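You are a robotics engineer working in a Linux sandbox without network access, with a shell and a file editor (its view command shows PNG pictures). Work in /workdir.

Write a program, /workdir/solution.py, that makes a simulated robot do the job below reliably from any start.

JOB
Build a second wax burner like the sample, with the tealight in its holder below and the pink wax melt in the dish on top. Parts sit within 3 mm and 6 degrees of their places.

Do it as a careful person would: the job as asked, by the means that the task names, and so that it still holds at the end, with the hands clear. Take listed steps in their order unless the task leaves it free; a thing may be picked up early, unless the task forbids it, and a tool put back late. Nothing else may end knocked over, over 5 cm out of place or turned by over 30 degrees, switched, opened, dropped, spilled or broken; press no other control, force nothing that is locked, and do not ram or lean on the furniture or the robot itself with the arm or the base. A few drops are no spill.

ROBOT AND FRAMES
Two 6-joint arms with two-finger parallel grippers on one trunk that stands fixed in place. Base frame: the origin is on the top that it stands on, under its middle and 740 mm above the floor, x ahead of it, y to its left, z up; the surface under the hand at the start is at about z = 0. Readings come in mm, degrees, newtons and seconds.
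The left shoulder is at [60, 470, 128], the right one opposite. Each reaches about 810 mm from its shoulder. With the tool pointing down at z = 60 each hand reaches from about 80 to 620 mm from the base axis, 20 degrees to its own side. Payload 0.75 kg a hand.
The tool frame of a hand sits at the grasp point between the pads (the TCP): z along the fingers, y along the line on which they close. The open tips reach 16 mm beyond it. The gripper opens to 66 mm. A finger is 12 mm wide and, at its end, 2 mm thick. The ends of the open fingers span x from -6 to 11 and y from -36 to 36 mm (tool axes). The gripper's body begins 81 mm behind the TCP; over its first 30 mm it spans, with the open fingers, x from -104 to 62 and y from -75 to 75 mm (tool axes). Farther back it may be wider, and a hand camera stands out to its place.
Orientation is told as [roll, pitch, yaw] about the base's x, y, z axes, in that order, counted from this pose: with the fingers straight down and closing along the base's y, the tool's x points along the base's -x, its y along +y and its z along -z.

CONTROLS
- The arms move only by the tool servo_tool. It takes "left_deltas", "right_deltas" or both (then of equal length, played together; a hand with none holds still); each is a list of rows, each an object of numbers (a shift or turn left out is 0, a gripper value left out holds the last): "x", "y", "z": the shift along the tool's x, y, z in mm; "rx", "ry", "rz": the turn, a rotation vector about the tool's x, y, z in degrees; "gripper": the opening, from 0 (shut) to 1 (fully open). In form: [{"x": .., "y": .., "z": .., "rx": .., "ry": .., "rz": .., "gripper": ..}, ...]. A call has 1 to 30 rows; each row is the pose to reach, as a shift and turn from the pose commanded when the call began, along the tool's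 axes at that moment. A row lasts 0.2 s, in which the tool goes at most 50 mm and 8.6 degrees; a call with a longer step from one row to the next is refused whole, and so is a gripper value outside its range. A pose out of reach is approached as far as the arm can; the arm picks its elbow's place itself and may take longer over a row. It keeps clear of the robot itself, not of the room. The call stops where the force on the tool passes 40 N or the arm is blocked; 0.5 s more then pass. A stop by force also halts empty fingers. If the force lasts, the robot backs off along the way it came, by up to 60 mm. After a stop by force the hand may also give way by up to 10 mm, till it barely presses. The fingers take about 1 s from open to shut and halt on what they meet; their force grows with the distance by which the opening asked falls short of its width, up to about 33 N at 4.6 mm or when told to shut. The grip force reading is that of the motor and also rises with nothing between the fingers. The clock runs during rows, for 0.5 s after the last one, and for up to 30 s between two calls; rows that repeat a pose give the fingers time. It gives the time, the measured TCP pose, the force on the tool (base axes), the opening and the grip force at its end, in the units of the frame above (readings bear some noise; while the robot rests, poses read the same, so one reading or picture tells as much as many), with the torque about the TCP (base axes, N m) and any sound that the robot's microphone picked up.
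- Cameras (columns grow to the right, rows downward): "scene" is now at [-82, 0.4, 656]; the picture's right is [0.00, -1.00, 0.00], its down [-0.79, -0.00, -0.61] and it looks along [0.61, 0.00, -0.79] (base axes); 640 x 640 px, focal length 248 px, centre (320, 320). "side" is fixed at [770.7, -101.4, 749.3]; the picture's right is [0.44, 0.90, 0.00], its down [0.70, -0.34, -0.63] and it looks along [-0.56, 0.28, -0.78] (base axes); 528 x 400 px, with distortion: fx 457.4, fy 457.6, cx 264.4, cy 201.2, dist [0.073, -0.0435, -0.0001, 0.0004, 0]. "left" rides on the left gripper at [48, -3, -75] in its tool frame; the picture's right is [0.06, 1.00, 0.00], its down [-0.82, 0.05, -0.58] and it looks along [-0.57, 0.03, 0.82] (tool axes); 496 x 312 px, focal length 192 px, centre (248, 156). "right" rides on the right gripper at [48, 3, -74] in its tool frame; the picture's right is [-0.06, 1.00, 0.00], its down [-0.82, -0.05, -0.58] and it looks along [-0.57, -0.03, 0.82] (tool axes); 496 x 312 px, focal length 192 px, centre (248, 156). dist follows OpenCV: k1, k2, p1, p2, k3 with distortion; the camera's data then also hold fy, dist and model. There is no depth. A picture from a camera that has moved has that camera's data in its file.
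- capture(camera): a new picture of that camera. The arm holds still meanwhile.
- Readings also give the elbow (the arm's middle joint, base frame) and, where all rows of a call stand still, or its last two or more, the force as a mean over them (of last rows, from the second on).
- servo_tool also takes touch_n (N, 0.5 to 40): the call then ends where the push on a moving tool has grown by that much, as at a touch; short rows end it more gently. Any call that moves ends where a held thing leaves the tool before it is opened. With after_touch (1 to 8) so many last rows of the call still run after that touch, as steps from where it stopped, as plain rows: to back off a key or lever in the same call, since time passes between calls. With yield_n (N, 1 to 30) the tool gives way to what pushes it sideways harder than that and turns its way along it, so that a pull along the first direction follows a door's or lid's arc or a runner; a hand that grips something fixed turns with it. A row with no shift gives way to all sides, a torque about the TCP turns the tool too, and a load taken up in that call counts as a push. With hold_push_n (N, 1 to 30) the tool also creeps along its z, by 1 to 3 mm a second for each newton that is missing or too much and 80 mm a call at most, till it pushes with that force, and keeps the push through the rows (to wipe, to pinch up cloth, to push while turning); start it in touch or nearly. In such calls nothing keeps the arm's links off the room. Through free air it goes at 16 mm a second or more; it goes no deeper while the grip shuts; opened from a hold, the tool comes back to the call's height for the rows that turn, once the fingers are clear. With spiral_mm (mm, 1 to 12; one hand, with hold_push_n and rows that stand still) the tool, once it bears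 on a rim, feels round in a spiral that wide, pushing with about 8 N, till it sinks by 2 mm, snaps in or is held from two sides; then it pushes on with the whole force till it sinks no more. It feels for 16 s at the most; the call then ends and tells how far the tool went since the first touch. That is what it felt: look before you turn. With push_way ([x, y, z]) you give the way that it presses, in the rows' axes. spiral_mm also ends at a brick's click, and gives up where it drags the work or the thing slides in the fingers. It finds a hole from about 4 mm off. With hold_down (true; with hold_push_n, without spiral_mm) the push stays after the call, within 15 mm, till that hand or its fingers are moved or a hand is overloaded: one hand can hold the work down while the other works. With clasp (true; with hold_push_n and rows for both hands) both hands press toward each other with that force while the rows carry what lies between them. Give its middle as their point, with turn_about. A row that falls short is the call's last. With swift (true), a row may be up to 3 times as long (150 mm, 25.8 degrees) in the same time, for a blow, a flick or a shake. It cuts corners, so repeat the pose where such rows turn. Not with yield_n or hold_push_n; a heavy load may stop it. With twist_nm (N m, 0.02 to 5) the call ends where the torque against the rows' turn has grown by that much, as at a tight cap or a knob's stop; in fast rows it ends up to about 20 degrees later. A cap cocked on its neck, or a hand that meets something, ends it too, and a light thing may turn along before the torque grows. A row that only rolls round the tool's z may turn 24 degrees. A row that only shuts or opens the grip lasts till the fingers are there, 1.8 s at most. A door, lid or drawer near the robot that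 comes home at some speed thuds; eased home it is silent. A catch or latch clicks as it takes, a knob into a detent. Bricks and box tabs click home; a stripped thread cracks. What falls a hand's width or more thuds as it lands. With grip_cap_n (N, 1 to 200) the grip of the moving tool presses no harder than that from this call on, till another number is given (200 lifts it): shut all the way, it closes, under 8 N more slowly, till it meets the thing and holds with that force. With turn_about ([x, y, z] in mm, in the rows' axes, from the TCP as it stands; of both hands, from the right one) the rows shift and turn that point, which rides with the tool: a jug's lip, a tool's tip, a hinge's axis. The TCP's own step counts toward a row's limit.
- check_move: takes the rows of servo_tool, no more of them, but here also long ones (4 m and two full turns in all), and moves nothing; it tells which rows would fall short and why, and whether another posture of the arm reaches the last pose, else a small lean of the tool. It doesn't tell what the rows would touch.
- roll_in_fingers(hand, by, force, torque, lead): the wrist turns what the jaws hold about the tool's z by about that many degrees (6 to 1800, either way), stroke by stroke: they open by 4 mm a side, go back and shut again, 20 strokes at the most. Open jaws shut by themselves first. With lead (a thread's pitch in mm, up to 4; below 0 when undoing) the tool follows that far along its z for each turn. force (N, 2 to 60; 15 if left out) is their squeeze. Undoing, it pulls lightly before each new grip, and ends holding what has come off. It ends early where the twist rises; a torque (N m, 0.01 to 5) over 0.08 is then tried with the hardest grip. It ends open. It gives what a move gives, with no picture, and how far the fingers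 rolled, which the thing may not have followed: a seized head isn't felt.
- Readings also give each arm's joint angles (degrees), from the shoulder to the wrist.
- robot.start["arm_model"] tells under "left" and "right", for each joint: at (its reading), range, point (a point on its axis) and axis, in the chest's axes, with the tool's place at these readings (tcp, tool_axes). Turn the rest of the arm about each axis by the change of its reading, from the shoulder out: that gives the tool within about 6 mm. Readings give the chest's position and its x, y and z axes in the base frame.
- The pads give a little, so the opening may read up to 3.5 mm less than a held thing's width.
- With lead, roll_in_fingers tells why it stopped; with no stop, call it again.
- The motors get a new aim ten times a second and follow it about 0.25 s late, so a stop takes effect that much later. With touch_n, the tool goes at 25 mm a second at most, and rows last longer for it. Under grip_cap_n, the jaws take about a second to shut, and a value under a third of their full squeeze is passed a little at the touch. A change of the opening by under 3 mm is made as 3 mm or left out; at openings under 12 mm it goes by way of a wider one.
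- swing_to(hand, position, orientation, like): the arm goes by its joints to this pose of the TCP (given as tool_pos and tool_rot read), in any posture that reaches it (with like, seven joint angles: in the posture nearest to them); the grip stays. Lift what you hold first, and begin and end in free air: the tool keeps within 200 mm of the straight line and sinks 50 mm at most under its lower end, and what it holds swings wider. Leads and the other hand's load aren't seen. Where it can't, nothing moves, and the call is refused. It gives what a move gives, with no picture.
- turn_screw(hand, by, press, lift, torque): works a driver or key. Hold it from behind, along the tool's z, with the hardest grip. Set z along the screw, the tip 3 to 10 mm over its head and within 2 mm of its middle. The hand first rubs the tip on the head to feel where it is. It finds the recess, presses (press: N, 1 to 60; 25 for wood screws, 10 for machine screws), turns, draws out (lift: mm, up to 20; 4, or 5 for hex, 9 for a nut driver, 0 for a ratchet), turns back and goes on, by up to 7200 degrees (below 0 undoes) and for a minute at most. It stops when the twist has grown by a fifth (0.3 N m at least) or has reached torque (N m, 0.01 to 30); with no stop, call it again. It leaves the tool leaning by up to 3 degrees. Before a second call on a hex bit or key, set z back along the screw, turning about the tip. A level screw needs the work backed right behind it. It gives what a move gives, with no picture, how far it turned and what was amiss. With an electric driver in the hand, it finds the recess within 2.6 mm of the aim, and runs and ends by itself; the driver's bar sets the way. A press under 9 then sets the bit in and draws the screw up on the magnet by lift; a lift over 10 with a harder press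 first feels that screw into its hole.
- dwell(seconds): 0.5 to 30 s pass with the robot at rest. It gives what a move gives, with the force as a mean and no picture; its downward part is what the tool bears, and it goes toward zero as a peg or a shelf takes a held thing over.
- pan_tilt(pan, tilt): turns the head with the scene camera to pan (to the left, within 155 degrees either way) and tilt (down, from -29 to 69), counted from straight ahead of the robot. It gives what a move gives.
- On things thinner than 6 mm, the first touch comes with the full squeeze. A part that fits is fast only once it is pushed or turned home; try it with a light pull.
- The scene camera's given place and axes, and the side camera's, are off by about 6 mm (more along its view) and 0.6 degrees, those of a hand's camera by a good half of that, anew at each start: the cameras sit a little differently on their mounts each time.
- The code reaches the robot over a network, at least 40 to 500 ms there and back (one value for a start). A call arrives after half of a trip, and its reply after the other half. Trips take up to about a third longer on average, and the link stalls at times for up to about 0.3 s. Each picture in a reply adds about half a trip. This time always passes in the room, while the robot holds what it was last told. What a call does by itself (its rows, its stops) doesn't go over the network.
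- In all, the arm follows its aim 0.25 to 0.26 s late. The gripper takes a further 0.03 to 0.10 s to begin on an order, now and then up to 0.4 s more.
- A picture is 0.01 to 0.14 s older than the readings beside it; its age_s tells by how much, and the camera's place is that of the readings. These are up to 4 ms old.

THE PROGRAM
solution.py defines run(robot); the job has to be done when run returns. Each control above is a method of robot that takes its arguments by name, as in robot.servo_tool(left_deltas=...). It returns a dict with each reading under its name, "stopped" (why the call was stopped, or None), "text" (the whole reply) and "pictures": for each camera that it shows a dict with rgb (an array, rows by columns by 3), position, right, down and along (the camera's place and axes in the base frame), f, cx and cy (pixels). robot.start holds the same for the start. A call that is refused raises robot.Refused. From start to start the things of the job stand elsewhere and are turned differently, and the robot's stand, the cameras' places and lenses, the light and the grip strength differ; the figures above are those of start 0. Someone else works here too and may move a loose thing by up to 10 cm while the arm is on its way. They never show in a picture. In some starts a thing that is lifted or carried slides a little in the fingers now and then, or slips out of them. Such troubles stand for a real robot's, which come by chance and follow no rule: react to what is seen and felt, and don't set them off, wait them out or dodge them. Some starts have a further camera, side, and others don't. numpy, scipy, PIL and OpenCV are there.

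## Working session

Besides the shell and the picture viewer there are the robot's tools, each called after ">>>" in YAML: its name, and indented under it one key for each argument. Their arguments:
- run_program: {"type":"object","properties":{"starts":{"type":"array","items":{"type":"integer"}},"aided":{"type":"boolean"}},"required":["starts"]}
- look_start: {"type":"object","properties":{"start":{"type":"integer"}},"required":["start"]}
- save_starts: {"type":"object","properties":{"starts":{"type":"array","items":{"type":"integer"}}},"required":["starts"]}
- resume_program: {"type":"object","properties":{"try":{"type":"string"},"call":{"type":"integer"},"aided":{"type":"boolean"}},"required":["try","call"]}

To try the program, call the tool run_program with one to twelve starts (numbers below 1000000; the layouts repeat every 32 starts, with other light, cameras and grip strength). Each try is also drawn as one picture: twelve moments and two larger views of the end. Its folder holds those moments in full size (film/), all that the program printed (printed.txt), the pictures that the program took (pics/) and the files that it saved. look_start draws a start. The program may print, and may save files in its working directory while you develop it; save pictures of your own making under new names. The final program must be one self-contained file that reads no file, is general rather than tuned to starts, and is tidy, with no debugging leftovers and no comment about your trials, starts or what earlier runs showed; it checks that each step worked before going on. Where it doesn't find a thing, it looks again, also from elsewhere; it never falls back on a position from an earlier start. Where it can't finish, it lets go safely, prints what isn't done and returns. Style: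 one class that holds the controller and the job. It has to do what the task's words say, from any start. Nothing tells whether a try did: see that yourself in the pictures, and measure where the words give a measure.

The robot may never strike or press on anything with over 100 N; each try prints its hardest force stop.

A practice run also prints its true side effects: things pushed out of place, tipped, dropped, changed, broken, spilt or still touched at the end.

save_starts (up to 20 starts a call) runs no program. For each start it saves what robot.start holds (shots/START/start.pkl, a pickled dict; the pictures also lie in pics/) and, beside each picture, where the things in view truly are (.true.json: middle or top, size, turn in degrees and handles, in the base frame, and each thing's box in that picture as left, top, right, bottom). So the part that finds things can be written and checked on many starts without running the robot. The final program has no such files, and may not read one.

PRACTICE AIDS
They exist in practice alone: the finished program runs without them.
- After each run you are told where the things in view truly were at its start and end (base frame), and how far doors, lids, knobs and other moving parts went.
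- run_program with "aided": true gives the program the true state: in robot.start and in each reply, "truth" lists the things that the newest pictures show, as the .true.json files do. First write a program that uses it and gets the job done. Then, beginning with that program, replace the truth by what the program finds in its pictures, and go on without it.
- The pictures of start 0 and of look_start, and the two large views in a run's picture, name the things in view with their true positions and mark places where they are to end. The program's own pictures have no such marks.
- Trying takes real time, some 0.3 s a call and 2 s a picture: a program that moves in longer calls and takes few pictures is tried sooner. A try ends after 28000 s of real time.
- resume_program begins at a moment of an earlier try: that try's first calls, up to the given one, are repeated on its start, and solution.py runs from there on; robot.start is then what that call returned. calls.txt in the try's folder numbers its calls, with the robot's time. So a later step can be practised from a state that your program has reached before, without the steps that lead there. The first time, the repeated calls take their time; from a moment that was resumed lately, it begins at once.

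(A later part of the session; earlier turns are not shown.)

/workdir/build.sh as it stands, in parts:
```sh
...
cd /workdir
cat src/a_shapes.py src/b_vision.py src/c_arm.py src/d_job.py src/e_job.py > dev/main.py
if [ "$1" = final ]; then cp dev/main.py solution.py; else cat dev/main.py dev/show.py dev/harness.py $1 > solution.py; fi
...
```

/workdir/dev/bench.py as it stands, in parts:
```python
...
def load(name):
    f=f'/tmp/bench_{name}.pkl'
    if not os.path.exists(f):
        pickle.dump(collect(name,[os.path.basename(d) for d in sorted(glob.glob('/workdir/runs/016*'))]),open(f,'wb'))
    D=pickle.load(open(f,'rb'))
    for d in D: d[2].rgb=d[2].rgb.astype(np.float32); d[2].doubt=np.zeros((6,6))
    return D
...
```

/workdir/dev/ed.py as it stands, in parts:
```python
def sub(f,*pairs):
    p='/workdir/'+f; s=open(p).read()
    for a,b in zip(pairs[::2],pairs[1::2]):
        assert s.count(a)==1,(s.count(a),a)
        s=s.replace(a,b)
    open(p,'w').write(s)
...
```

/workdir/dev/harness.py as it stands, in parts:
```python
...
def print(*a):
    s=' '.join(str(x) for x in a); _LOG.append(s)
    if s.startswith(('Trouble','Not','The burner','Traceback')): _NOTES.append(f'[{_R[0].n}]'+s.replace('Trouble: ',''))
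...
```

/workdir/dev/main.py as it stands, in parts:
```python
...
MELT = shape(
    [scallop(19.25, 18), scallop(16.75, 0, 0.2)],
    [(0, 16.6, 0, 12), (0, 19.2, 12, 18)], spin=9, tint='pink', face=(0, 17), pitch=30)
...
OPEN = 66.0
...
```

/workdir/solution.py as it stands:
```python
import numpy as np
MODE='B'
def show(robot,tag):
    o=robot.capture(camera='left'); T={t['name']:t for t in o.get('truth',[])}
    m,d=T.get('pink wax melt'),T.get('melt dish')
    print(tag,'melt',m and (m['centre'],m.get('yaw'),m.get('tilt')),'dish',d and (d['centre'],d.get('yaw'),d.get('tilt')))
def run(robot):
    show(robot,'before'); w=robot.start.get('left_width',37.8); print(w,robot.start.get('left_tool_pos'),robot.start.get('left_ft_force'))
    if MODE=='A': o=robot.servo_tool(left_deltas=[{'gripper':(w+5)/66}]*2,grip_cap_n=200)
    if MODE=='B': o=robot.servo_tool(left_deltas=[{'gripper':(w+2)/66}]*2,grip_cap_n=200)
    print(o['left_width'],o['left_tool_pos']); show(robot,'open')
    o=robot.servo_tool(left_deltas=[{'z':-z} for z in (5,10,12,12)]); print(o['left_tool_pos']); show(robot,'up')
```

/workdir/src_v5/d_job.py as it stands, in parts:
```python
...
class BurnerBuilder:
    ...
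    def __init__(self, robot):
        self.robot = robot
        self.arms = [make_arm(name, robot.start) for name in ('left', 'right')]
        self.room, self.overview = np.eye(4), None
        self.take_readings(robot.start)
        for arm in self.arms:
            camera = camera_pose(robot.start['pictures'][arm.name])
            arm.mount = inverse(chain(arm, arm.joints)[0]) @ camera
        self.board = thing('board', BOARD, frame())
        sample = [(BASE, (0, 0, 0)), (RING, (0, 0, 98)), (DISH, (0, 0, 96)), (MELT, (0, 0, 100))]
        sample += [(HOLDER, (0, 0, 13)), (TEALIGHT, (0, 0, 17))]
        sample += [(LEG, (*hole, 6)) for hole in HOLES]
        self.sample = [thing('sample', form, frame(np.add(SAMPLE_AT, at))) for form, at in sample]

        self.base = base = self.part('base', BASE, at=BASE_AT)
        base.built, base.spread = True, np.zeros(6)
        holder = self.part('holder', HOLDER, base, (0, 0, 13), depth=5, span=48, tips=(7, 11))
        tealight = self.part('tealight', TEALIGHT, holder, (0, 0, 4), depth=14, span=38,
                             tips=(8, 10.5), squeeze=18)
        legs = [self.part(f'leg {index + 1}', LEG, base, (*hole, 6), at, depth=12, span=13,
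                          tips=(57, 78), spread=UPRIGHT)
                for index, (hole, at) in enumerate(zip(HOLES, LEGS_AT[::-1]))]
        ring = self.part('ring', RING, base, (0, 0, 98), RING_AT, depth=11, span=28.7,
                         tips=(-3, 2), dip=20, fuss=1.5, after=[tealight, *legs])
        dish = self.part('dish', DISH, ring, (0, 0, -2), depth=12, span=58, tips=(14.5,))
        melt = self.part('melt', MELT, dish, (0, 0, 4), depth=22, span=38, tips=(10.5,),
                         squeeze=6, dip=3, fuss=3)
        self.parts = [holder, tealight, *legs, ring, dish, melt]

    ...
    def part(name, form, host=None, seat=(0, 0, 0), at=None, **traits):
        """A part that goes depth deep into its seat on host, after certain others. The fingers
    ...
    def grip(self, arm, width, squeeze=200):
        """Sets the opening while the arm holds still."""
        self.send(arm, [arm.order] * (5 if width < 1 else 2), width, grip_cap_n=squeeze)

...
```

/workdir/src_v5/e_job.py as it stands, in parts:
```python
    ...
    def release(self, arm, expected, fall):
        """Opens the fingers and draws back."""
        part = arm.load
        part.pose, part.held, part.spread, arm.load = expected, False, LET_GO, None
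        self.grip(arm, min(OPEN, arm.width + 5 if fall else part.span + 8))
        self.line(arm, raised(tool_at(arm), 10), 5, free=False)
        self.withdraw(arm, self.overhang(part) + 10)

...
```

>>> resume_program:
  try: "026_start131"
  call: 212
  aided: true

```text
start 131: the program ran to its end; ended at 358 s after 5 calls; force stops 0; side effects: none; picture: runs/030_start131/film.png
truly, at the start (base frame, mm): burner base middle [348.0, 211.0, 18.0], turned 85.0 degrees; brass leg middle [431.0, 316.0, 65.0], turned 85.0 degrees; brass leg middle [382.0, 321.0, 65.0], turned 85.0 degrees; brass leg middle [332.0, 325.0, 65.0], turned 85.0 degrees; tealight holder middle [443.0, 144.0, 18.0], turned 85.0 degrees; white tealight middle [449.0, -94.0, 21.0], turned 57.0 degrees; burner ring middle [338.0, 70.0, 23.0], turned 85.0 degrees; melt dish middle [286.0, -65.0, 22.0], turned 119.0 degrees; pink wax melt middle [481.0, 34.0, 16.0], turned -135.0 degrees; sample burner middle [368.0, 439.0, 70.0], turned 85.0 degrees; teal kit board middle [386.0, 208.0, 15.0], turned 85.0 degrees
truly, at the end (base frame, mm): burner base middle [349.0, 211.0, 18.0], turned 85.0 degrees; brass leg middle [373.0, 246.0, 67.0], turned 99.0 degrees; brass leg middle [366.0, 173.0, 67.0], turned 70.0 degrees; brass leg middle [307.0, 215.0, 67.0], turned 55.0 degrees; tealight holder middle [349.0, 212.0, 31.0], turned 85.0 degrees; white tealight middle [349.0, 212.0, 38.0], turned 85.0 degrees; burner ring middle [349.0, 212.0, 112.0], turned 85.0 degrees; melt dish middle [349.0, 211.0, 118.0], turned 149.0 degrees; pink wax melt middle [348.0, 211.0, 118.0], turned -66.0 degrees; teal kit board middle [386.0, 208.0, 15.0], turned 85.0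 degrees; purple t-shirt middle [335.0, -502.0, 33.0], its own corners (two of the hem, then the upper outer ends) [[361.0, -458.0, 35.0], [370.0, -481.0, 1.0], [328.0, -542.0, 1.0], [310.0, -385.0, 11.0]], the middle of its top edge [272.0, -495.0, 2.0], 18% lying open; sample burner middle [368.0, 439.0, 70.0], turned 85.0 degrees
before melt ([348.0, 211.0, 126.0], -66.0, 2) dish ([349.0, 211.0, 118.0], 149.0, 0)
37.8 [350.4, 213.6, 146.3] [0.5, 0.0, 0.8]
40.9 [350.6, 213.6, 145.8]
open melt ([348.0, 211.0, 118.0], -66.0, 0) dish ([349.0, 211.0, 118.0], 149.0, 0)
[348.8, 215.3, 151.9]
up melt ([348.0, 211.0, 118.0], -66.0, 0) dish ([349.0, 211.0, 118.0], 149.0, 0)
```

```bash
cd /workdir && cp dev/final_v5.py solution.py && python3 - <<'E'
import pickle,glob,numpy as np
out=[]
for d in sorted(glob.glob('runs/018_*')+glob.glob('runs/021_*')+glob.glob('runs/024_*')):
    import sys; sys.path.insert(0,'dev')
    try: dump,log,room=pickle.load(open(d+'/dump.pkl','rb'))
    except Exception as e: print(e); continue
    caps=[o['truth'] for k,a,o in log if k=='capture' and o.get('truth')]
    g=lambda T,n:next((t for t in T if t['name']==n),None)
    a,b=caps[-2],caps[-1]; m0,m1,d0,d1=g(a,'pink wax melt'),g(b,'pink wax melt'),g(a,'melt dish'),g(b,'melt dish')
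    if d0 and d1: out.append([m0['centre'][2]-m1['centre'][2],np.hypot(*np.subtract(m1['centre'],m0['centre'])[:2]),m1['yaw']-m0['yaw'],d1['yaw']-d0['yaw']])
o=np.array(out); np.set_printoptions(precision=1,suppress=True,linewidth=200)
for n,c in zip(('fall','shift','melt turn','dish turn'),o.T): print(n,c)
E
```

```text
fall [ 9.  9.  8.  9. 10.  9.  8. 10.  9. 10.  9.  9.  8.  9.  9.  9.  8.  8.  9.  9.  7.  9.  9.  8.  9.  9.]
shift [0. 0. 0. 0. 0. 0. 0. 1. 0. 1. 0. 0. 0. 0. 0. 0. 1. 0. 0. 0. 0. 0. 0. 1. 0. 0.]
melt turn [ 1.  0.  0.  0. -1.  0.  0.  0.  0.  0.  0.  0.  0.  0. -1.  0.  0.  0.  0.  0.  0.  0.  0.  0.  0.  0.]
dish turn [0. 0. 0. 0. 0. 0. 0. 0. 0. 0. 0. 0. 0. 0. 0. 0. 0. 0. 0. 0. 0. 0. 0. 0. 0. 0.]
```

```bash
cd /workdir/dev && python3 - <<'E'
from ed import *
sub('src/d_job.py','''depth=22, span=38, tips=(10.5,),
                         squeeze=6, dip=3, fuss=3)''','''depth=22, span=38, tips=(11.5,),
                         squeeze=6, dip=1, fuss=3)''')
sub('src/e_job.py','''        """Opens the fingers and draws back."""
''','''        """Opens the fingers and draws back. Over a fall they open only a little, to guide it."""
''','''        self.grip(arm, min(OPEN, arm.width + 5 if fall else part.span + 8))
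''','''        guiding = arm.width + (3 if part.shape is MELT else 5)
        self.grip(arm, min(OPEN, guiding if fall else part.span + 8))
''')
E
cd .. && ./build.sh && (cd dev && timeout 500 python3 pl.py 2>&1 | tail -6 | cut -c1-200); ./build.sh final; awk 'length>100' solution.py; md5sum solution.py; rm -rf src_v6; cp -r src src_v6
```

```text
1859 solution.py
26 hol l1/0 | tea l10/12 | leg l12/0 | leg l13/0 | leg l2/0 | rin l5/0 | dis l16/12 | mel r7/0>-180,220 l2/0 3s
27 hol l2/0 | tea r23/22 | leg r12/0 | leg r22/12 | leg r2/0 | rin l5/0 | dis l9/0 | mel l1/0 4s
28 hol^15 l50/32 | tea l9/12 | leg l13/0 | leg l13/0 | leg l2/0 | rin l4/0 | dis l19/12 | mel l54/12 3s
29 hol l49/32 | tea^16 r51/42 | leg l13/0 | leg l12/0 | leg l2/0 | rin l9/0 | dis l19/12 | mel^21 r5/0>-140,240 l2/0 3s
30 hol l3/0 | tea l7/0 | leg r19/-12 | leg r22/12 | leg r2/0 | rin l5/0 | dis l10/0 | mel l2/0 4s
31 hol^18 r24/22>-200,260 l1/0 | tea l4/0 | leg l13/0 | leg l13/0 | leg l3/0 | rin l4/0 | dis^23 r3/0>-200,260 l8/0 | mel r23/22>-200,260 l2/0 4s
1763 solution.py
7030ba051656714900f7284a1ffc5070  solution.py
```

>>> run_program:
  starts: [163,187,188,161,165,170,172,178,182,184,189,190]
  aided: false

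```text
start 163: the program ran to its end; ended at 425 s after 247 calls; force stops 0; side effects: none; picture: runs/031_start163/film.png
truly, at the start (base frame, mm): burner base middle [348.0, 211.0, 18.0], turned 85.0 degrees; brass leg middle [432.0, 316.0, 65.0], turned 85.0 degrees; brass leg middle [382.0, 321.0, 65.0], turned 85.0 degrees; brass leg middle [332.0, 325.0, 65.0], turned 85.0 degrees; tealight holder middle [443.0, 144.0, 18.0], turned 85.0 degrees; white tealight middle [448.0, -94.0, 21.0], turned 57.0 degrees; burner ring middle [338.0, 70.0, 23.0], turned 85.0 degrees; melt dish middle [286.0, -65.0, 22.0], turned 119.0 degrees; pink wax melt middle [481.0, 34.0, 16.0], turned -135.0 degrees; teal kit board middle [386.0, 208.0, 15.0], turned 85.0 degrees; sample burner middle [368.0, 439.0, 70.0], turned 85.0 degrees
truly, at the end (base frame, mm): burner base middle [348.0, 211.0, 18.0], turned 85.0 degrees; brass leg middle [372.0, 246.0, 67.0], turned 99.0 degrees; brass leg middle [366.0, 173.0, 67.0], turned 69.0 degrees; brass leg middle [307.0, 215.0, 67.0], turned 55.0 degrees; tealight holder middle [348.0, 212.0, 31.0], turned 62.0 degrees; white tealight middle [348.0, 212.0, 38.0], turned 86.0 degrees; burner ring middle [349.0, 212.0, 112.0], turned 85.0 degrees; melt dish middle [348.0, 212.0, 118.0], turned 119.0 degrees; pink wax melt middle [349.0, 211.0, 118.0], turned -65.0 degrees; sample burner middle [368.0, 439.0, 70.0], turned 85.0 degrees; purple t-shirt middle [334.0, -502.0, 33.0], its own corners (two of the hem, then the upper outer ends) [[361.0, -458.0, 35.0], [370.0, -481.0, 1.0], [328.0, -542.0, 1.0], [310.0, -385.0, 11.0]], the middle of its top edge [272.0, -495.0, 2.0], 18% lying open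; teal kit board middle [386.0, 208.0, 15.0], turned 85.0 degrees; red tape gun middle [196.0, 729.0, 29.0], turned 100.0 degrees
Trouble: the holder lies otherwise than was thought
The burner is built.

start 187: the program ran to its end; ended at 389 s after 240 calls; force stops 0; side effects: none; picture: runs/031_start187/film.png
truly, at the start (base frame, mm): burner base middle [210.0, 9.0, 18.0], turned -92.0 degrees; brass leg middle [134.0, -101.0, 65.0], turned -92.0 degrees; brass leg middle [184.0, -103.0, 65.0], turned -92.0 degrees; brass leg middle [234.0, -104.0, 65.0], turned -92.0 degrees; tealight holder middle [112.0, 70.0, 18.0], turned -92.0 degrees; white tealight middle [92.0, -116.0, 21.0], turned 79.0 degrees; burner ring middle [211.0, 151.0, 23.0], turned -92.0 degrees; melt dish middle [227.0, 287.0, 22.0], turned 81.0 degrees; pink wax melt middle [91.0, 166.0, 18.0], turned 110.0 degrees; teal kit board middle [172.0, 10.0, 15.0], turned -92.0 degrees; sample burner middle [206.0, -219.0, 70.0], turned -92.0 degrees
truly, at the end (base frame, mm): burner base middle [210.0, 9.0, 18.0], turned -92.0 degrees; brass leg middle [188.0, -27.0, 67.0], turned -107.0 degrees; brass leg middle [190.0, 46.0, 67.0], turned -106.0 degrees; brass leg middle [252.0, 8.0, 67.0], turned -62.0 degrees; tealight holder middle [210.0, 10.0, 31.0], turned -62.0 degrees; white tealight middle [210.0, 10.0, 38.0], turned 109.0 degrees; burner ring middle [210.0, 9.0, 112.0], turned -91.0 degrees; melt dish middle [210.0, 9.0, 118.0], turned 66.0 degrees; pink wax melt middle [210.0, 10.0, 118.0], turned 118.0 degrees; red tape gun middle [354.0, -529.0, 29.0], turned -80.0 degrees; brown shipping carton left top flap middle [220.0, -660.0, 9.0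], turned to 0.0 degrees (shut 90.0, open 0.0); sample burner middle [206.0, -219.0, 70.0], turned -92.0 degrees; brown shipping carton front top flap middle [224.0, -695.0, 2.0], turned to 0.0 degrees (shut 90.0, open 0.0); purple t-shirt middle [215.0, 702.0, 33.0], its own corners (two of the hem, then the upper outer ends) [[189.0, 658.0, 35.0], [180.0, 681.0, 1.0], [222.0, 742.0, 1.0], [239.0, 585.0, 11.0]], the middle of its top edge [278.0, 696.0, 2.0], 18% lying open; brown shipping carton left wall middle [130.0, -660.0, 9.0], turned to 2.0 degrees (shut 90.0, open 0.0); brown shipping carton middle [130.0, -695.0, 2.0], turned -90.0 degrees
truly, parts that move: brown shipping carton left top flap turns from 90 (shut) to 0 (open) degrees: 0 at the start, 0 to 0 on the way, 0 at the end; brown shipping carton front top flap turns from 90 (shut) to 0 (open) degrees: 0 at the start, 0 to 0 on the way, 0 at the end; brown shipping carton left wall turns from 90 (shut) to 0 (open) degrees: 2 at the start, 2 to 2 on the way, 2 at the end; brown shipping carton left bottom flap turns from 90 (shut) to 0 (open) degrees: 0 at the start, 0 to 0 on the way, 0 at the end
The burner is built.

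start 188: the program ran to its end; ended at 367 s after 239 calls; force stops 0; side effects: none; picture: runs/031_start188/film.png
truly, at the start (base frame, mm): burner base middle [365.0, 244.0, 18.0], turned 89.0 degrees; brass leg middle [440.0, 355.0, 65.0], turned 89.0 degrees; brass leg middle [390.0, 356.0, 65.0], turned 89.0 degrees; brass leg middle [340.0, 357.0, 65.0], turned 89.0 degrees; tealight holder middle [520.0, 24.0, 14.0], turned 152.0 degrees; white tealight middle [247.0, -59.0, 12.0], turned 23.0 degrees; burner ring middle [367.0, 102.0, 23.0], turned 89.0 degrees; melt dish middle [353.0, -50.0, 22.0], turned -167.0 degrees; pink wax melt middle [430.0, -9.0, 18.0], turned 89.0 degrees; sample burner middle [366.0, 472.0, 70.0], turned 89.0 degrees; teal kit board middle [403.0, 244.0, 15.0], turned 89.0 degrees
truly, at the end (base frame, mm): burner base middle [365.0, 244.0, 18.0], turned 89.0 degrees; brass leg middle [387.0, 280.0, 67.0], turned 103.0 degrees; brass leg middle [386.0, 208.0, 67.0], turned 75.0 degrees; brass leg middle [324.0, 245.0, 67.0], turned 75.0 degrees; tealight holder middle [366.0, 245.0, 31.0], turned -164.0 degrees; white tealight middle [366.0, 245.0, 38.0], turned 50.0 degrees; burner ring middle [366.0, 245.0, 112.0], turned 89.0 degrees; melt dish middle [366.0, 245.0, 118.0], turned -106.0 degrees; pink wax melt middle [365.0, 245.0, 118.0], turned 119.0 degrees; sample burner middle [366.0, 472.0, 70.0], turned 89.0 degrees; purple t-shirt middle [334.0, -502.0, 33.0], its own corners (two of the hem, then the upper outer ends) [[361.0, -458.0, 35.0], [370.0, -481.0, 1.0], [328.0, -542.0, 1.0], [310.0, -385.0, 11.0]], the middle of its top edge [272.0, -495.0, 2.0], 18% lying open; teal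 kit board middle [404.0, 244.0, 15.0], turned 89.0 degrees; red tape gun middle [196.0, 729.0, 29.0], turned 100.0 degrees
The burner is built.

start 161: the program ran to its end; ended at 479 s after 266 calls; force stops 0; side effects: none; picture: runs/031_start161/film.png
truly, at the start (base frame, mm): burner base middle [365.0, 172.0, 18.0], turned 81.0 degrees; brass leg middle [455.0, 270.0, 65.0], turned 81.0 degrees; brass leg middle [406.0, 278.0, 65.0], turned 81.0 degrees; brass leg middle [356.0, 287.0, 65.0], turned 81.0 degrees; tealight holder middle [454.0, 98.0, 18.0], turned 81.0 degrees; white tealight middle [451.0, -109.0, 21.0], turned -117.0 degrees; burner ring middle [345.0, 31.0, 23.0], turned 81.0 degrees; melt dish middle [270.0, -105.0, 22.0], turned -86.0 degrees; pink wax melt middle [388.0, -103.0, 18.0], turned -123.0 degrees; sample burner middle [399.0, 397.0, 70.0], turned 81.0 degrees; teal kit board middle [402.0, 166.0, 15.0], turned 81.0 degrees
truly, at the end (base frame, mm): burner base middle [365.0, 171.0, 18.0], turned 81.0 degrees; brass leg middle [392.0, 204.0, 67.0], turned 96.0 degrees; brass leg middle [380.0, 132.0, 67.0], turned 65.0 degrees; brass leg middle [324.0, 178.0, 67.0], turned 66.0 degrees; tealight holder middle [365.0, 171.0, 31.0], turned 80.0 degrees; white tealight middle [365.0, 170.0, 38.0], turned -28.0 degrees; burner ring middle [366.0, 171.0, 112.0], turned 81.0 degrees; melt dish middle [366.0, 171.0, 118.0], turned -86.0 degrees; pink wax melt middle [365.0, 171.0, 118.0], turned -69.0 degrees; sample burner middle [399.0, 397.0, 70.0], turned 81.0 degrees; purple t-shirt middle [334.0, -502.0, 33.0], its own corners (two of the hem, then the upper outer ends) [[361.0, -458.0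, 35.0], [370.0, -481.0, 1.0], [328.0, -542.0, 1.0], [310.0, -385.0, 11.0]], the middle of its top edge [272.0, -495.0, 2.0], 18% lying open; red tape gun middle [196.0, 729.0, 29.0], turned 100.0 degrees; teal kit board middle [402.0, 166.0, 15.0], turned 81.0 degrees
Trouble: the tealight lies otherwise than was thought
The burner is built.

start 165: the program ran to its end; ended at 440 s after 264 calls; force stops 0; side effects: none; picture: runs/031_start165/film.png
truly, at the start (base frame, mm): burner base middle [359.0, 241.0, 18.0], turned 84.0 degrees; brass leg middle [444.0, 344.0, 65.0], turned 84.0 degrees; brass leg middle [394.0, 350.0, 65.0], turned 84.0 degrees; brass leg middle [345.0, 355.0, 65.0], turned 84.0 degrees; tealight holder middle [453.0, 173.0, 18.0], turned 84.0 degrees; white tealight middle [420.0, -84.0, 16.0], turned -126.0 degrees; burner ring middle [347.0, 100.0, 23.0], turned 84.0 degrees; melt dish middle [256.0, 4.0, 20.0], turned 78.0 degrees; pink wax melt middle [492.0, 44.0, 15.0], turned -177.0 degrees; purple t-shirt middle [335.0, -502.0, 33.0], its own corners (two of the hem, then the upper outer ends) [[361.0, -458.0, 35.0], [370.0, -481.0, 1.0], [328.0, -542.0, 1.0], [310.0, -385.0, 11.0]], the middle of its top edge [272.0, -495.0, 2.0], 18% lying open; sample burner middle [382.0, 468.0, 70.0], turned 84.0 degrees; teal kit board middle [397.0, 237.0, 15.0], turned 84.0 degrees
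truly, at the end (base frame, mm): burner base middle [360.0, 241.0, 18.0], turned 84.0 degrees; brass leg middle [385.0, 275.0, 67.0], turned 98.0 degrees; brass leg middle [377.0, 202.0, 67.0], turned 70.0 degrees; brass leg middle [318.0, 245.0, 67.0], turned 70.0 degrees; tealight holder middle [359.0, 241.0, 31.0], turned 84.0 degrees; white tealight middle [359.0, 241.0, 38.0], turned -82.0 degrees; burner ring middle [360.0, 241.0, 112.0], turned 84.0 degrees; melt dish middle [360.0, 240.0, 118.0], turned 96.0 degrees; pink wax melt middle [359.0, 241.0, 118.0], turned -37.0 degrees; sample burner middle [382.0, 468.0, 70.0], turned 84.0 degrees; purple t-shirt middle [335.0, -502.0, 33.0], its own corners (two of the hem, then the upper outer ends) [[361.0, -458.0, 35.0], [370.0, -481.0, 1.0], [328.0, -542.0, 1.0], [310.0, -385.0, 11.0]], the middle of its top edge [272.0, -495.0, 2.0], 18% lying open; teal kit board middle [397.0, 237.0, 15.0], turned 84.0 degrees; red tape gun middle [196.0, 729.0, 29.0], turned 100.0 degrees
The burner is built.

start 170: the program ran to its end; ended at 413 s after 246 calls; force stops 0; side effects: none; picture: runs/031_start170/film.png
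truly, at the start (base frame, mm): burner base middle [395.0, 196.0, 18.0], turned 87.0 degrees; brass leg middle [473.0, 304.0, 65.0], turned 87.0 degrees; brass leg middle [423.0, 307.0, 65.0], turned 87.0 degrees; brass leg middle [373.0, 309.0, 65.0], turned 87.0 degrees; tealight holder middle [492.0, 133.0, 18.0], turned 87.0 degrees; white tealight middle [519.0, -10.0, 21.0], turned -162.0 degrees; burner ring middle [391.0, 54.0, 23.0], turned 87.0 degrees; melt dish middle [430.0, -82.0, 22.0], turned -71.0 degrees; pink wax melt middle [520.0, -80.0, 18.0], turned 18.0 degrees; sample burner middle [404.0, 424.0, 70.0], turned 87.0 degrees; teal kit board middle [433.0, 194.0, 15.0], turned 87.0 degrees
truly, at the end (base frame, mm): burner base middle [395.0, 196.0, 18.0], turned 87.0 degrees; brass leg middle [418.0, 231.0, 67.0], turned 101.0 degrees; brass leg middle [414.0, 159.0, 67.0], turned 72.0 degrees; brass leg middle [353.0, 198.0, 67.0], turned 72.0 degrees; tealight holder middle [395.0, 195.0, 31.0], turned 88.0 degrees; white tealight middle [396.0, 195.0, 38.0], turned -133.0 degrees; burner ring middle [395.0, 196.0, 112.0], turned 87.0 degrees; melt dish middle [395.0, 196.0, 118.0], turned -26.0 degrees; pink wax melt middle [395.0, 196.0, 118.0], turned 87.0 degrees; sample burner middle [404.0, 424.0, 70.0], turned 87.0 degrees; purple t-shirt middle [334.0, -502.0, 33.0], its own corners (two of the hem, then the upper outer ends) [[361.0, -458.0, 35.0], [370.0, -481.0, 1.0], [328.0, -542.0, 1.0], [310.0, -385.0, 11.0]], the middle of its top edge [272.0, -495.0, 2.0], 18% lying open; teal kit board middle [433.0, 194.0, 15.0], turned 87.0 degrees; red tape gun middle [196.0, 729.0, 29.0], turned 100.0 degrees
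The burner is built.

start 172: the program ran to its end; ended at 393 s after 264 calls; force stops 0; side effects: none; picture: runs/031_start172/film.png
truly, at the start (base frame, mm): burner base middle [378.0, 189.0, 18.0], turned 89.0 degrees; brass leg middle [453.0, 300.0, 65.0], turned 89.0 degrees; brass leg middle [403.0, 300.0, 65.0], turned 89.0 degrees; brass leg middle [353.0, 301.0, 65.0], turned 89.0 degrees; tealight holder middle [477.0, 129.0, 18.0], turned 89.0 degrees; white tealight middle [446.0, -126.0, 17.0], turned 147.0 degrees; burner ring middle [379.0, 47.0, 23.0], turned 89.0 degrees; melt dish middle [493.0, -31.0, 22.0], turned -158.0 degrees; pink wax melt middle [248.0, 3.0, 9.0], turned 6.0 degrees; teal kit board middle [416.0, 188.0, 15.0], turned 89.0 degrees; sample burner middle [380.0, 417.0, 70.0], turned 89.0 degrees
truly, at the end (base frame, mm): burner base middle [378.0, 189.0, 18.0], turned 89.0 degrees; brass leg middle [400.0, 224.0, 67.0], turned 44.0 degrees; brass leg middle [399.0, 152.0, 67.0], turned 74.0 degrees; brass leg middle [336.0, 190.0, 67.0], turned 74.0 degrees; tealight holder middle [378.0, 189.0, 31.0], turned 74.0 degrees; white tealight middle [378.0, 189.0, 38.0], turned 172.0 degrees; burner ring middle [378.0, 188.0, 112.0], turned 89.0 degrees; melt dish middle [378.0, 188.0, 118.0], turned -113.0 degrees; pink wax melt middle [378.0, 189.0, 118.0], turned 29.0 degrees; sample burner middle [380.0, 417.0, 70.0], turned 89.0 degrees; purple t-shirt middle [334.0, -502.0, 33.0], its own corners (two of the hem, then the upper outer ends) [[361.0, -458.0, 35.0], [370.0, -481.0, 1.0], [328.0, -542.0, 1.0], [310.0, -385.0, 11.0]], the middle of its top edge [272.0, -495.0, 2.0], 18%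 lying open; teal kit board middle [416.0, 188.0, 15.0], turned 89.0 degrees; red tape gun middle [196.0, 729.0, 29.0], turned 100.0 degrees
The burner is built.

start 178: the program ran to its end; ended at 490 s after 274 calls; force stops 0; side effects: none; picture: runs/031_start178/film.png
truly, at the start (base frame, mm): burner base middle [371.0, 190.0, 18.0], turned 93.0 degrees; brass leg middle [439.0, 306.0, 65.0], turned 93.0 degrees; brass leg middle [389.0, 303.0, 65.0], turned 93.0 degrees; brass leg middle [339.0, 300.0, 65.0], turned 93.0 degrees; tealight holder middle [373.0, -61.0, 18.0], turned -58.0 degrees; white tealight middle [250.0, -69.0, 12.0], turned 155.0 degrees; burner ring middle [382.0, 48.0, 23.0], turned 93.0 degrees; melt dish middle [490.0, -123.0, 18.0], turned 83.0 degrees; pink wax melt middle [255.0, 2.0, 9.0], turned 82.0 degrees; sample burner middle [358.0, 418.0, 70.0], turned 93.0 degrees; teal kit board middle [409.0, 192.0, 15.0], turned 93.0 degrees
truly, at the end (base frame, mm): burner base middle [372.0, 189.0, 18.0], turned 93.0 degrees; brass leg middle [391.0, 227.0, 67.0], turned 63.0 degrees; brass leg middle [395.0, 154.0, 67.0], turned 78.0 degrees; brass leg middle [330.0, 187.0, 67.0], turned 78.0 degrees; tealight holder middle [372.0, 189.0, 31.0], turned -42.0 degrees; white tealight middle [372.0, 189.0, 38.0], turned -176.0 degrees; burner ring middle [371.0, 189.0, 112.0], turned 93.0 degrees; melt dish middle [371.0, 189.0, 118.0], turned 152.0 degrees; pink wax melt middle [372.0, 191.0, 118.0], turned 93.0 degrees; sample burner middle [358.0, 418.0, 70.0], turned 93.0 degrees; purple t-shirt middle [334.0, -502.0, 33.0], its own corners (two of the hem, then the upper outer ends) [[361.0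, -458.0, 35.0], [370.0, -481.0, 1.0], [328.0, -542.0, 1.0], [310.0, -385.0, 11.0]], the middle of its top edge [272.0, -495.0, 2.0], 18% lying open; teal kit board middle [409.0, 192.0, 15.0], turned 93.0 degrees; red tape gun middle [196.0, 729.0, 29.0], turned 100.0 degrees
Trouble: the dish slipped out of the fingers
The burner is built.

start 182: the program ran to its end; ended at 537 s after 259 calls; force stops 0; side effects: none; picture: runs/031_start182/film.png
truly, at the start (base frame, mm): burner base middle [363.0, 155.0, 18.0], turned 88.0 degrees; brass leg middle [440.0, 265.0, 65.0], turned 88.0 degrees; brass leg middle [390.0, 266.0, 65.0], turned 88.0 degrees; brass leg middle [340.0, 268.0, 65.0], turned 88.0 degrees; tealight holder middle [510.0, -126.0, 14.0], turned -8.0 degrees; white tealight middle [467.0, 60.0, 21.0], turned 8.0 degrees; burner ring middle [361.0, 13.0, 23.0], turned 88.0 degrees; melt dish middle [245.0, -146.0, 13.0], turned -138.0 degrees; pink wax melt middle [372.0, -120.0, 18.0], turned -112.0 degrees; sample burner middle [369.0, 383.0, 70.0], turned 88.0 degrees; teal kit board middle [401.0, 154.0, 15.0], turned 88.0 degrees
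truly, at the end (base frame, mm): burner base middle [363.0, 155.0, 18.0], turned 88.0 degrees; brass leg middle [386.0, 190.0, 67.0], turned 57.0 degrees; brass leg middle [383.0, 118.0, 67.0], turned 73.0 degrees; brass leg middle [322.0, 157.0, 67.0], turned 73.0 degrees; tealight holder middle [363.0, 155.0, 31.0], turned 35.0 degrees; white tealight middle [363.0, 155.0, 38.0], turned 8.0 degrees; burner ring middle [363.0, 155.0, 112.0], turned 88.0 degrees; melt dish middle [362.0, 155.0, 118.0], turned -123.0 degrees; pink wax melt middle [363.0, 155.0, 118.0], turned -32.0 degrees; sample burner middle [369.0, 383.0, 70.0], turned 88.0 degrees; purple t-shirt middle [335.0, -502.0, 33.0], its own corners (two of the hem, then the upper outer ends) [[361.0, -458.0, 35.0], [370.0, -481.0, 1.0], [328.0, -542.0, 1.0], [310.0, -385.0, 11.0]], the middle of its top edge [272.0, -495.0, 2.0], 18% lying open; red tape gun middle [196.0, 729.0, 29.0], turned 100.0 degrees; teal kit board middle [401.0, 154.0, 15.0], turned 88.0 degrees
The burner is built.

start 184: the program ran to its end; ended at 481 s after 262 calls; force stops 0; side effects: none; picture: runs/031_start184/film.png
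truly, at the start (base frame, mm): burner base middle [378.0, 163.0, 18.0], turned 88.0 degrees; brass leg middle [455.0, 272.0, 65.0], turned 88.0 degrees; brass leg middle [405.0, 274.0, 65.0], turned 88.0 degrees; brass leg middle [355.0, 276.0, 65.0], turned 88.0 degrees; tealight holder middle [253.0, 274.0, 9.0], turned -35.0 degrees; white tealight middle [499.0, -42.0, 21.0], turned 30.0 degrees; burner ring middle [376.0, 21.0, 23.0], turned 88.0 degrees; melt dish middle [492.0, -150.0, 20.0], turned -109.0 degrees; pink wax melt middle [388.0, -85.0, 18.0], turned 167.0 degrees; sample burner middle [384.0, 391.0, 70.0], turned 88.0 degrees; teal kit board middle [416.0, 162.0, 15.0], turned 88.0 degrees
truly, at the end (base frame, mm): burner base middle [378.0, 163.0, 18.0], turned 88.0 degrees; brass leg middle [401.0, 198.0, 67.0], turned 58.0 degrees; brass leg middle [398.0, 125.0, 67.0], turned 73.0 degrees; brass leg middle [336.0, 164.0, 67.0], turned 66.0 degrees; tealight holder middle [379.0, 163.0, 31.0], turned -34.0 degrees; white tealight middle [379.0, 163.0, 38.0], turned 60.0 degrees; burner ring middle [378.0, 162.0, 112.0], turned 88.0 degrees; melt dish middle [378.0, 161.0, 118.0], turned -20.0 degrees; pink wax melt middle [378.0, 162.0, 118.0], turned -92.0 degrees; sample burner middle [384.0, 391.0, 70.0], turned 88.0 degrees; purple t-shirt middle [334.0, -502.0, 33.0], its own corners (two of the hem, then the upper outer ends) [[361.0, -458.0, 35.0], [370.0, -481.0, 1.0], [328.0, -542.0, 1.0], [310.0, -385.0, 11.0]], the middle of its top edge [272.0, -495.0, 2.0], 18% lying open; red tape gun middle [196.0, 729.0, 29.0], turned 100.0 degrees; teal kit board middle [416.0, 162.0, 15.0], turned 88.0 degrees
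The burner is built.

start 189: the program ran to its end; ended at 293 s after 178 calls; force stops 0; side effects: none; picture: runs/031_start189/film.png
truly, at the start (base frame, mm): burner base middle [347.0, 170.0, 18.0], turned 90.0 degrees; brass leg middle [420.0, 282.0, 65.0], turned 90.0 degrees; brass leg middle [370.0, 282.0, 65.0], turned 90.0 degrees; brass leg middle [320.0, 282.0, 65.0], turned 90.0 degrees; tealight holder middle [521.0, -1.0, 9.0], turned -88.0 degrees; white tealight middle [508.0, -92.0, 16.0], turned -104.0 degrees; burner ring middle [350.0, 28.0, 23.0], turned 90.0 degrees; melt dish middle [284.0, -84.0, 22.0], turned 160.0 degrees; pink wax melt middle [375.0, -141.0, 14.0], turned -133.0 degrees; sample burner middle [345.0, 398.0, 70.0], turned 90.0 degrees; teal kit board middle [385.0, 170.0, 15.0], turned 90.0 degrees
truly, at the end (base frame, mm): burner base middle [348.0, 170.0, 18.0], turned 90.0 degrees; brass leg middle [369.0, 207.0, 67.0], turned 60.0 degrees; brass leg middle [369.0, 134.0, 67.0], turned 75.0 degrees; brass leg middle [306.0, 170.0, 67.0], turned 90.0 degrees; tealight holder middle [347.0, 170.0, 31.0], turned -74.0 degrees; white tealight middle [347.0, 170.0, 38.0], turned -28.0 degrees; burner ring middle [350.0, 28.0, 23.0], turned 90.0 degrees; melt dish middle [284.0, -84.0, 22.0], turned 160.0 degrees; pink wax melt middle [375.0, -141.0, 14.0], turned -133.0 degrees; sample burner middle [345.0, 398.0, 70.0], turned 90.0 degrees; purple t-shirt middle [334.0, -502.0, 33.0], its own corners (two of the hem, then the upper outer ends) [[361.0, -458.0, 35.0], [370.0, -481.0, 1.0], [328.0, -542.0, 1.0], [310.0, -385.0, 11.0]], the middle of its top edge [272.0, -495.0, 2.0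], 18% lying open; red tape gun middle [196.0, 729.0, 29.0], turned 100.0 degrees; teal kit board middle [385.0, 170.0, 15.0], turned 90.0 degrees
Not done: tealight, ring, dish, melt

start 190: the program ran to its end; ended at 528 s after 285 calls; force stops 0; side effects: none; picture: runs/031_start190/film.png
truly, at the start (base frame, mm): burner base middle [203.0, 30.0, 18.0], turned -90.0 degrees; brass leg middle [130.0, -82.0, 65.0], turned -90.0 degrees; brass leg middle [180.0, -82.0, 65.0], turned -90.0 degrees; brass leg middle [230.0, -82.0, 65.0], turned -90.0 degrees; tealight holder middle [103.0, 88.0, 18.0], turned -90.0 degrees; white tealight middle [29.0, 247.0, 12.0], turned -29.0 degrees; burner ring middle [200.0, 172.0, 23.0], turned -90.0 degrees; melt dish middle [303.0, 289.0, 13.0], turned 12.0 degrees; pink wax melt middle [107.0, 223.0, 18.0], turned -113.0 degrees; red tape gun middle [354.0, -529.0, 29.0], turned -80.0 degrees; sample burner middle [205.0, -198.0, 70.0], turned -90.0 degrees; carton leaflet middle [619.0, -780.0, 133.0], turned -90.0 degrees; purple t-shirt middle [215.0, 702.0, 33.0], its own corners (two of the hem, then the upper outer ends) [[189.0, 658.0, 35.0], [180.0, 681.0, 1.0], [222.0, 742.0, 1.0], [240.0, 585.0, 11.0]], the middle of its top edge [278.0, 695.0, 2.0], 18% lying open
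truly, at the end (base frame, mm): burner base middle [203.0, 30.0, 18.0], turned -90.0 degrees; brass leg middle [183.0, -6.0, 67.0], turned -89.0 degrees; brass leg middle [183.0, 67.0, 67.0], turned -105.0 degrees; brass leg middle [246.0, 29.0, 67.0], turned 43.0 degrees; tealight holder middle [204.0, 30.0, 31.0], turned -60.0 degrees; white tealight middle [204.0, 30.0, 38.0], turned 71.0 degrees; burner ring middle [204.0, 30.0, 112.0], turned -90.0 degrees; melt dish middle [203.0, 29.0, 118.0], turned -33.0 degrees; pink wax melt middle [201.0, 29.0, 118.0], turned -91.0 degrees; red tape gun middle [354.0, -529.0, 29.0], turned -80.0 degrees; purple t-shirt middle [215.0, 702.0, 33.0], its own corners (two of the hem, then the upper outer ends) [[189.0, 658.0, 35.0], [180.0, 681.0, 1.0], [222.0, 742.0, 1.0], [240.0, 585.0, 11.0]], the middle of its top edge [278.0, 695.0, 2.0], 18% lying open; brown shipping carton left top flap middle [220.0, -660.0, 9.0], turned to 0.0 degrees (shut 90.0, open 0.0); sample burner middle [205.0, -198.0, 70.0], turned -90.0 degrees; brown shipping carton front top flap middle [224.0, -695.0, 2.0], turned to 0.0 degrees (shut 90.0, open 0.0)
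truly, parts that move: brown shipping carton left top flap turns from 90 (shut) to 0 (open) degrees: 0 at the start, 0 to 0 on the way, 0 at the end; brown shipping carton front top flap turns from 90 (shut) to 0 (open) degrees: 0 at the start, 0 to 0 on the way, 0 at the end; brown shipping carton left wall turns from 90 (shut) to 0 (open) degrees: 2 at the start, 2 to 2 on the way, 2 at the end
The burner is built.
```

```bash
cd /workdir && ls && wc -l src/*.py && md5sum solution.py && ls tries 2>/dev/null | tail -20; cat dev/seq.py
```

```text
__pycache__
build.sh
dev
mont.py
pics
runs
shots
solution.py
src
src_v1
src_v2
src_v3
src_v4
src_v5
src_v6
start0
summ.py
  322 src/a_shapes.py
  364 src/b_vision.py
  147 src/c_arm.py
  225 src/d_job.py
  705 src/e_job.py
 1763 total
7030ba051656714900f7284a1ffc5070  solution.py
import sys,glob,cv2,numpy as np,os
d=f'/workdir/runs/{sys.argv[1]}'; a,b=int(sys.argv[2]),int(sys.argv[3]); tiles=[]
for q in sorted(glob.glob(d+'/pics/*.png')):
    n=int(os.path.basename(q).split('_')[0])
    if a<=n<=b:
        im=cv2.imread(q)
        if 'scene' in q: im=im[160:480,60:570]
        im=cv2.resize(im,(300,189)); cv2.putText(im,os.path.basename(q)[:-4],(4,14),0,.5,(0,255,255),1); tiles.append(im)
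print(len(tiles))
tiles=tiles[:20]
while len(tiles)%4: tiles.append(tiles[0]*0)
cv2.imwrite('/workdir/pics/z.png',np.vstack([np.hstack(tiles[i:i+4]) for i in range(0,len(tiles),4)]))
```

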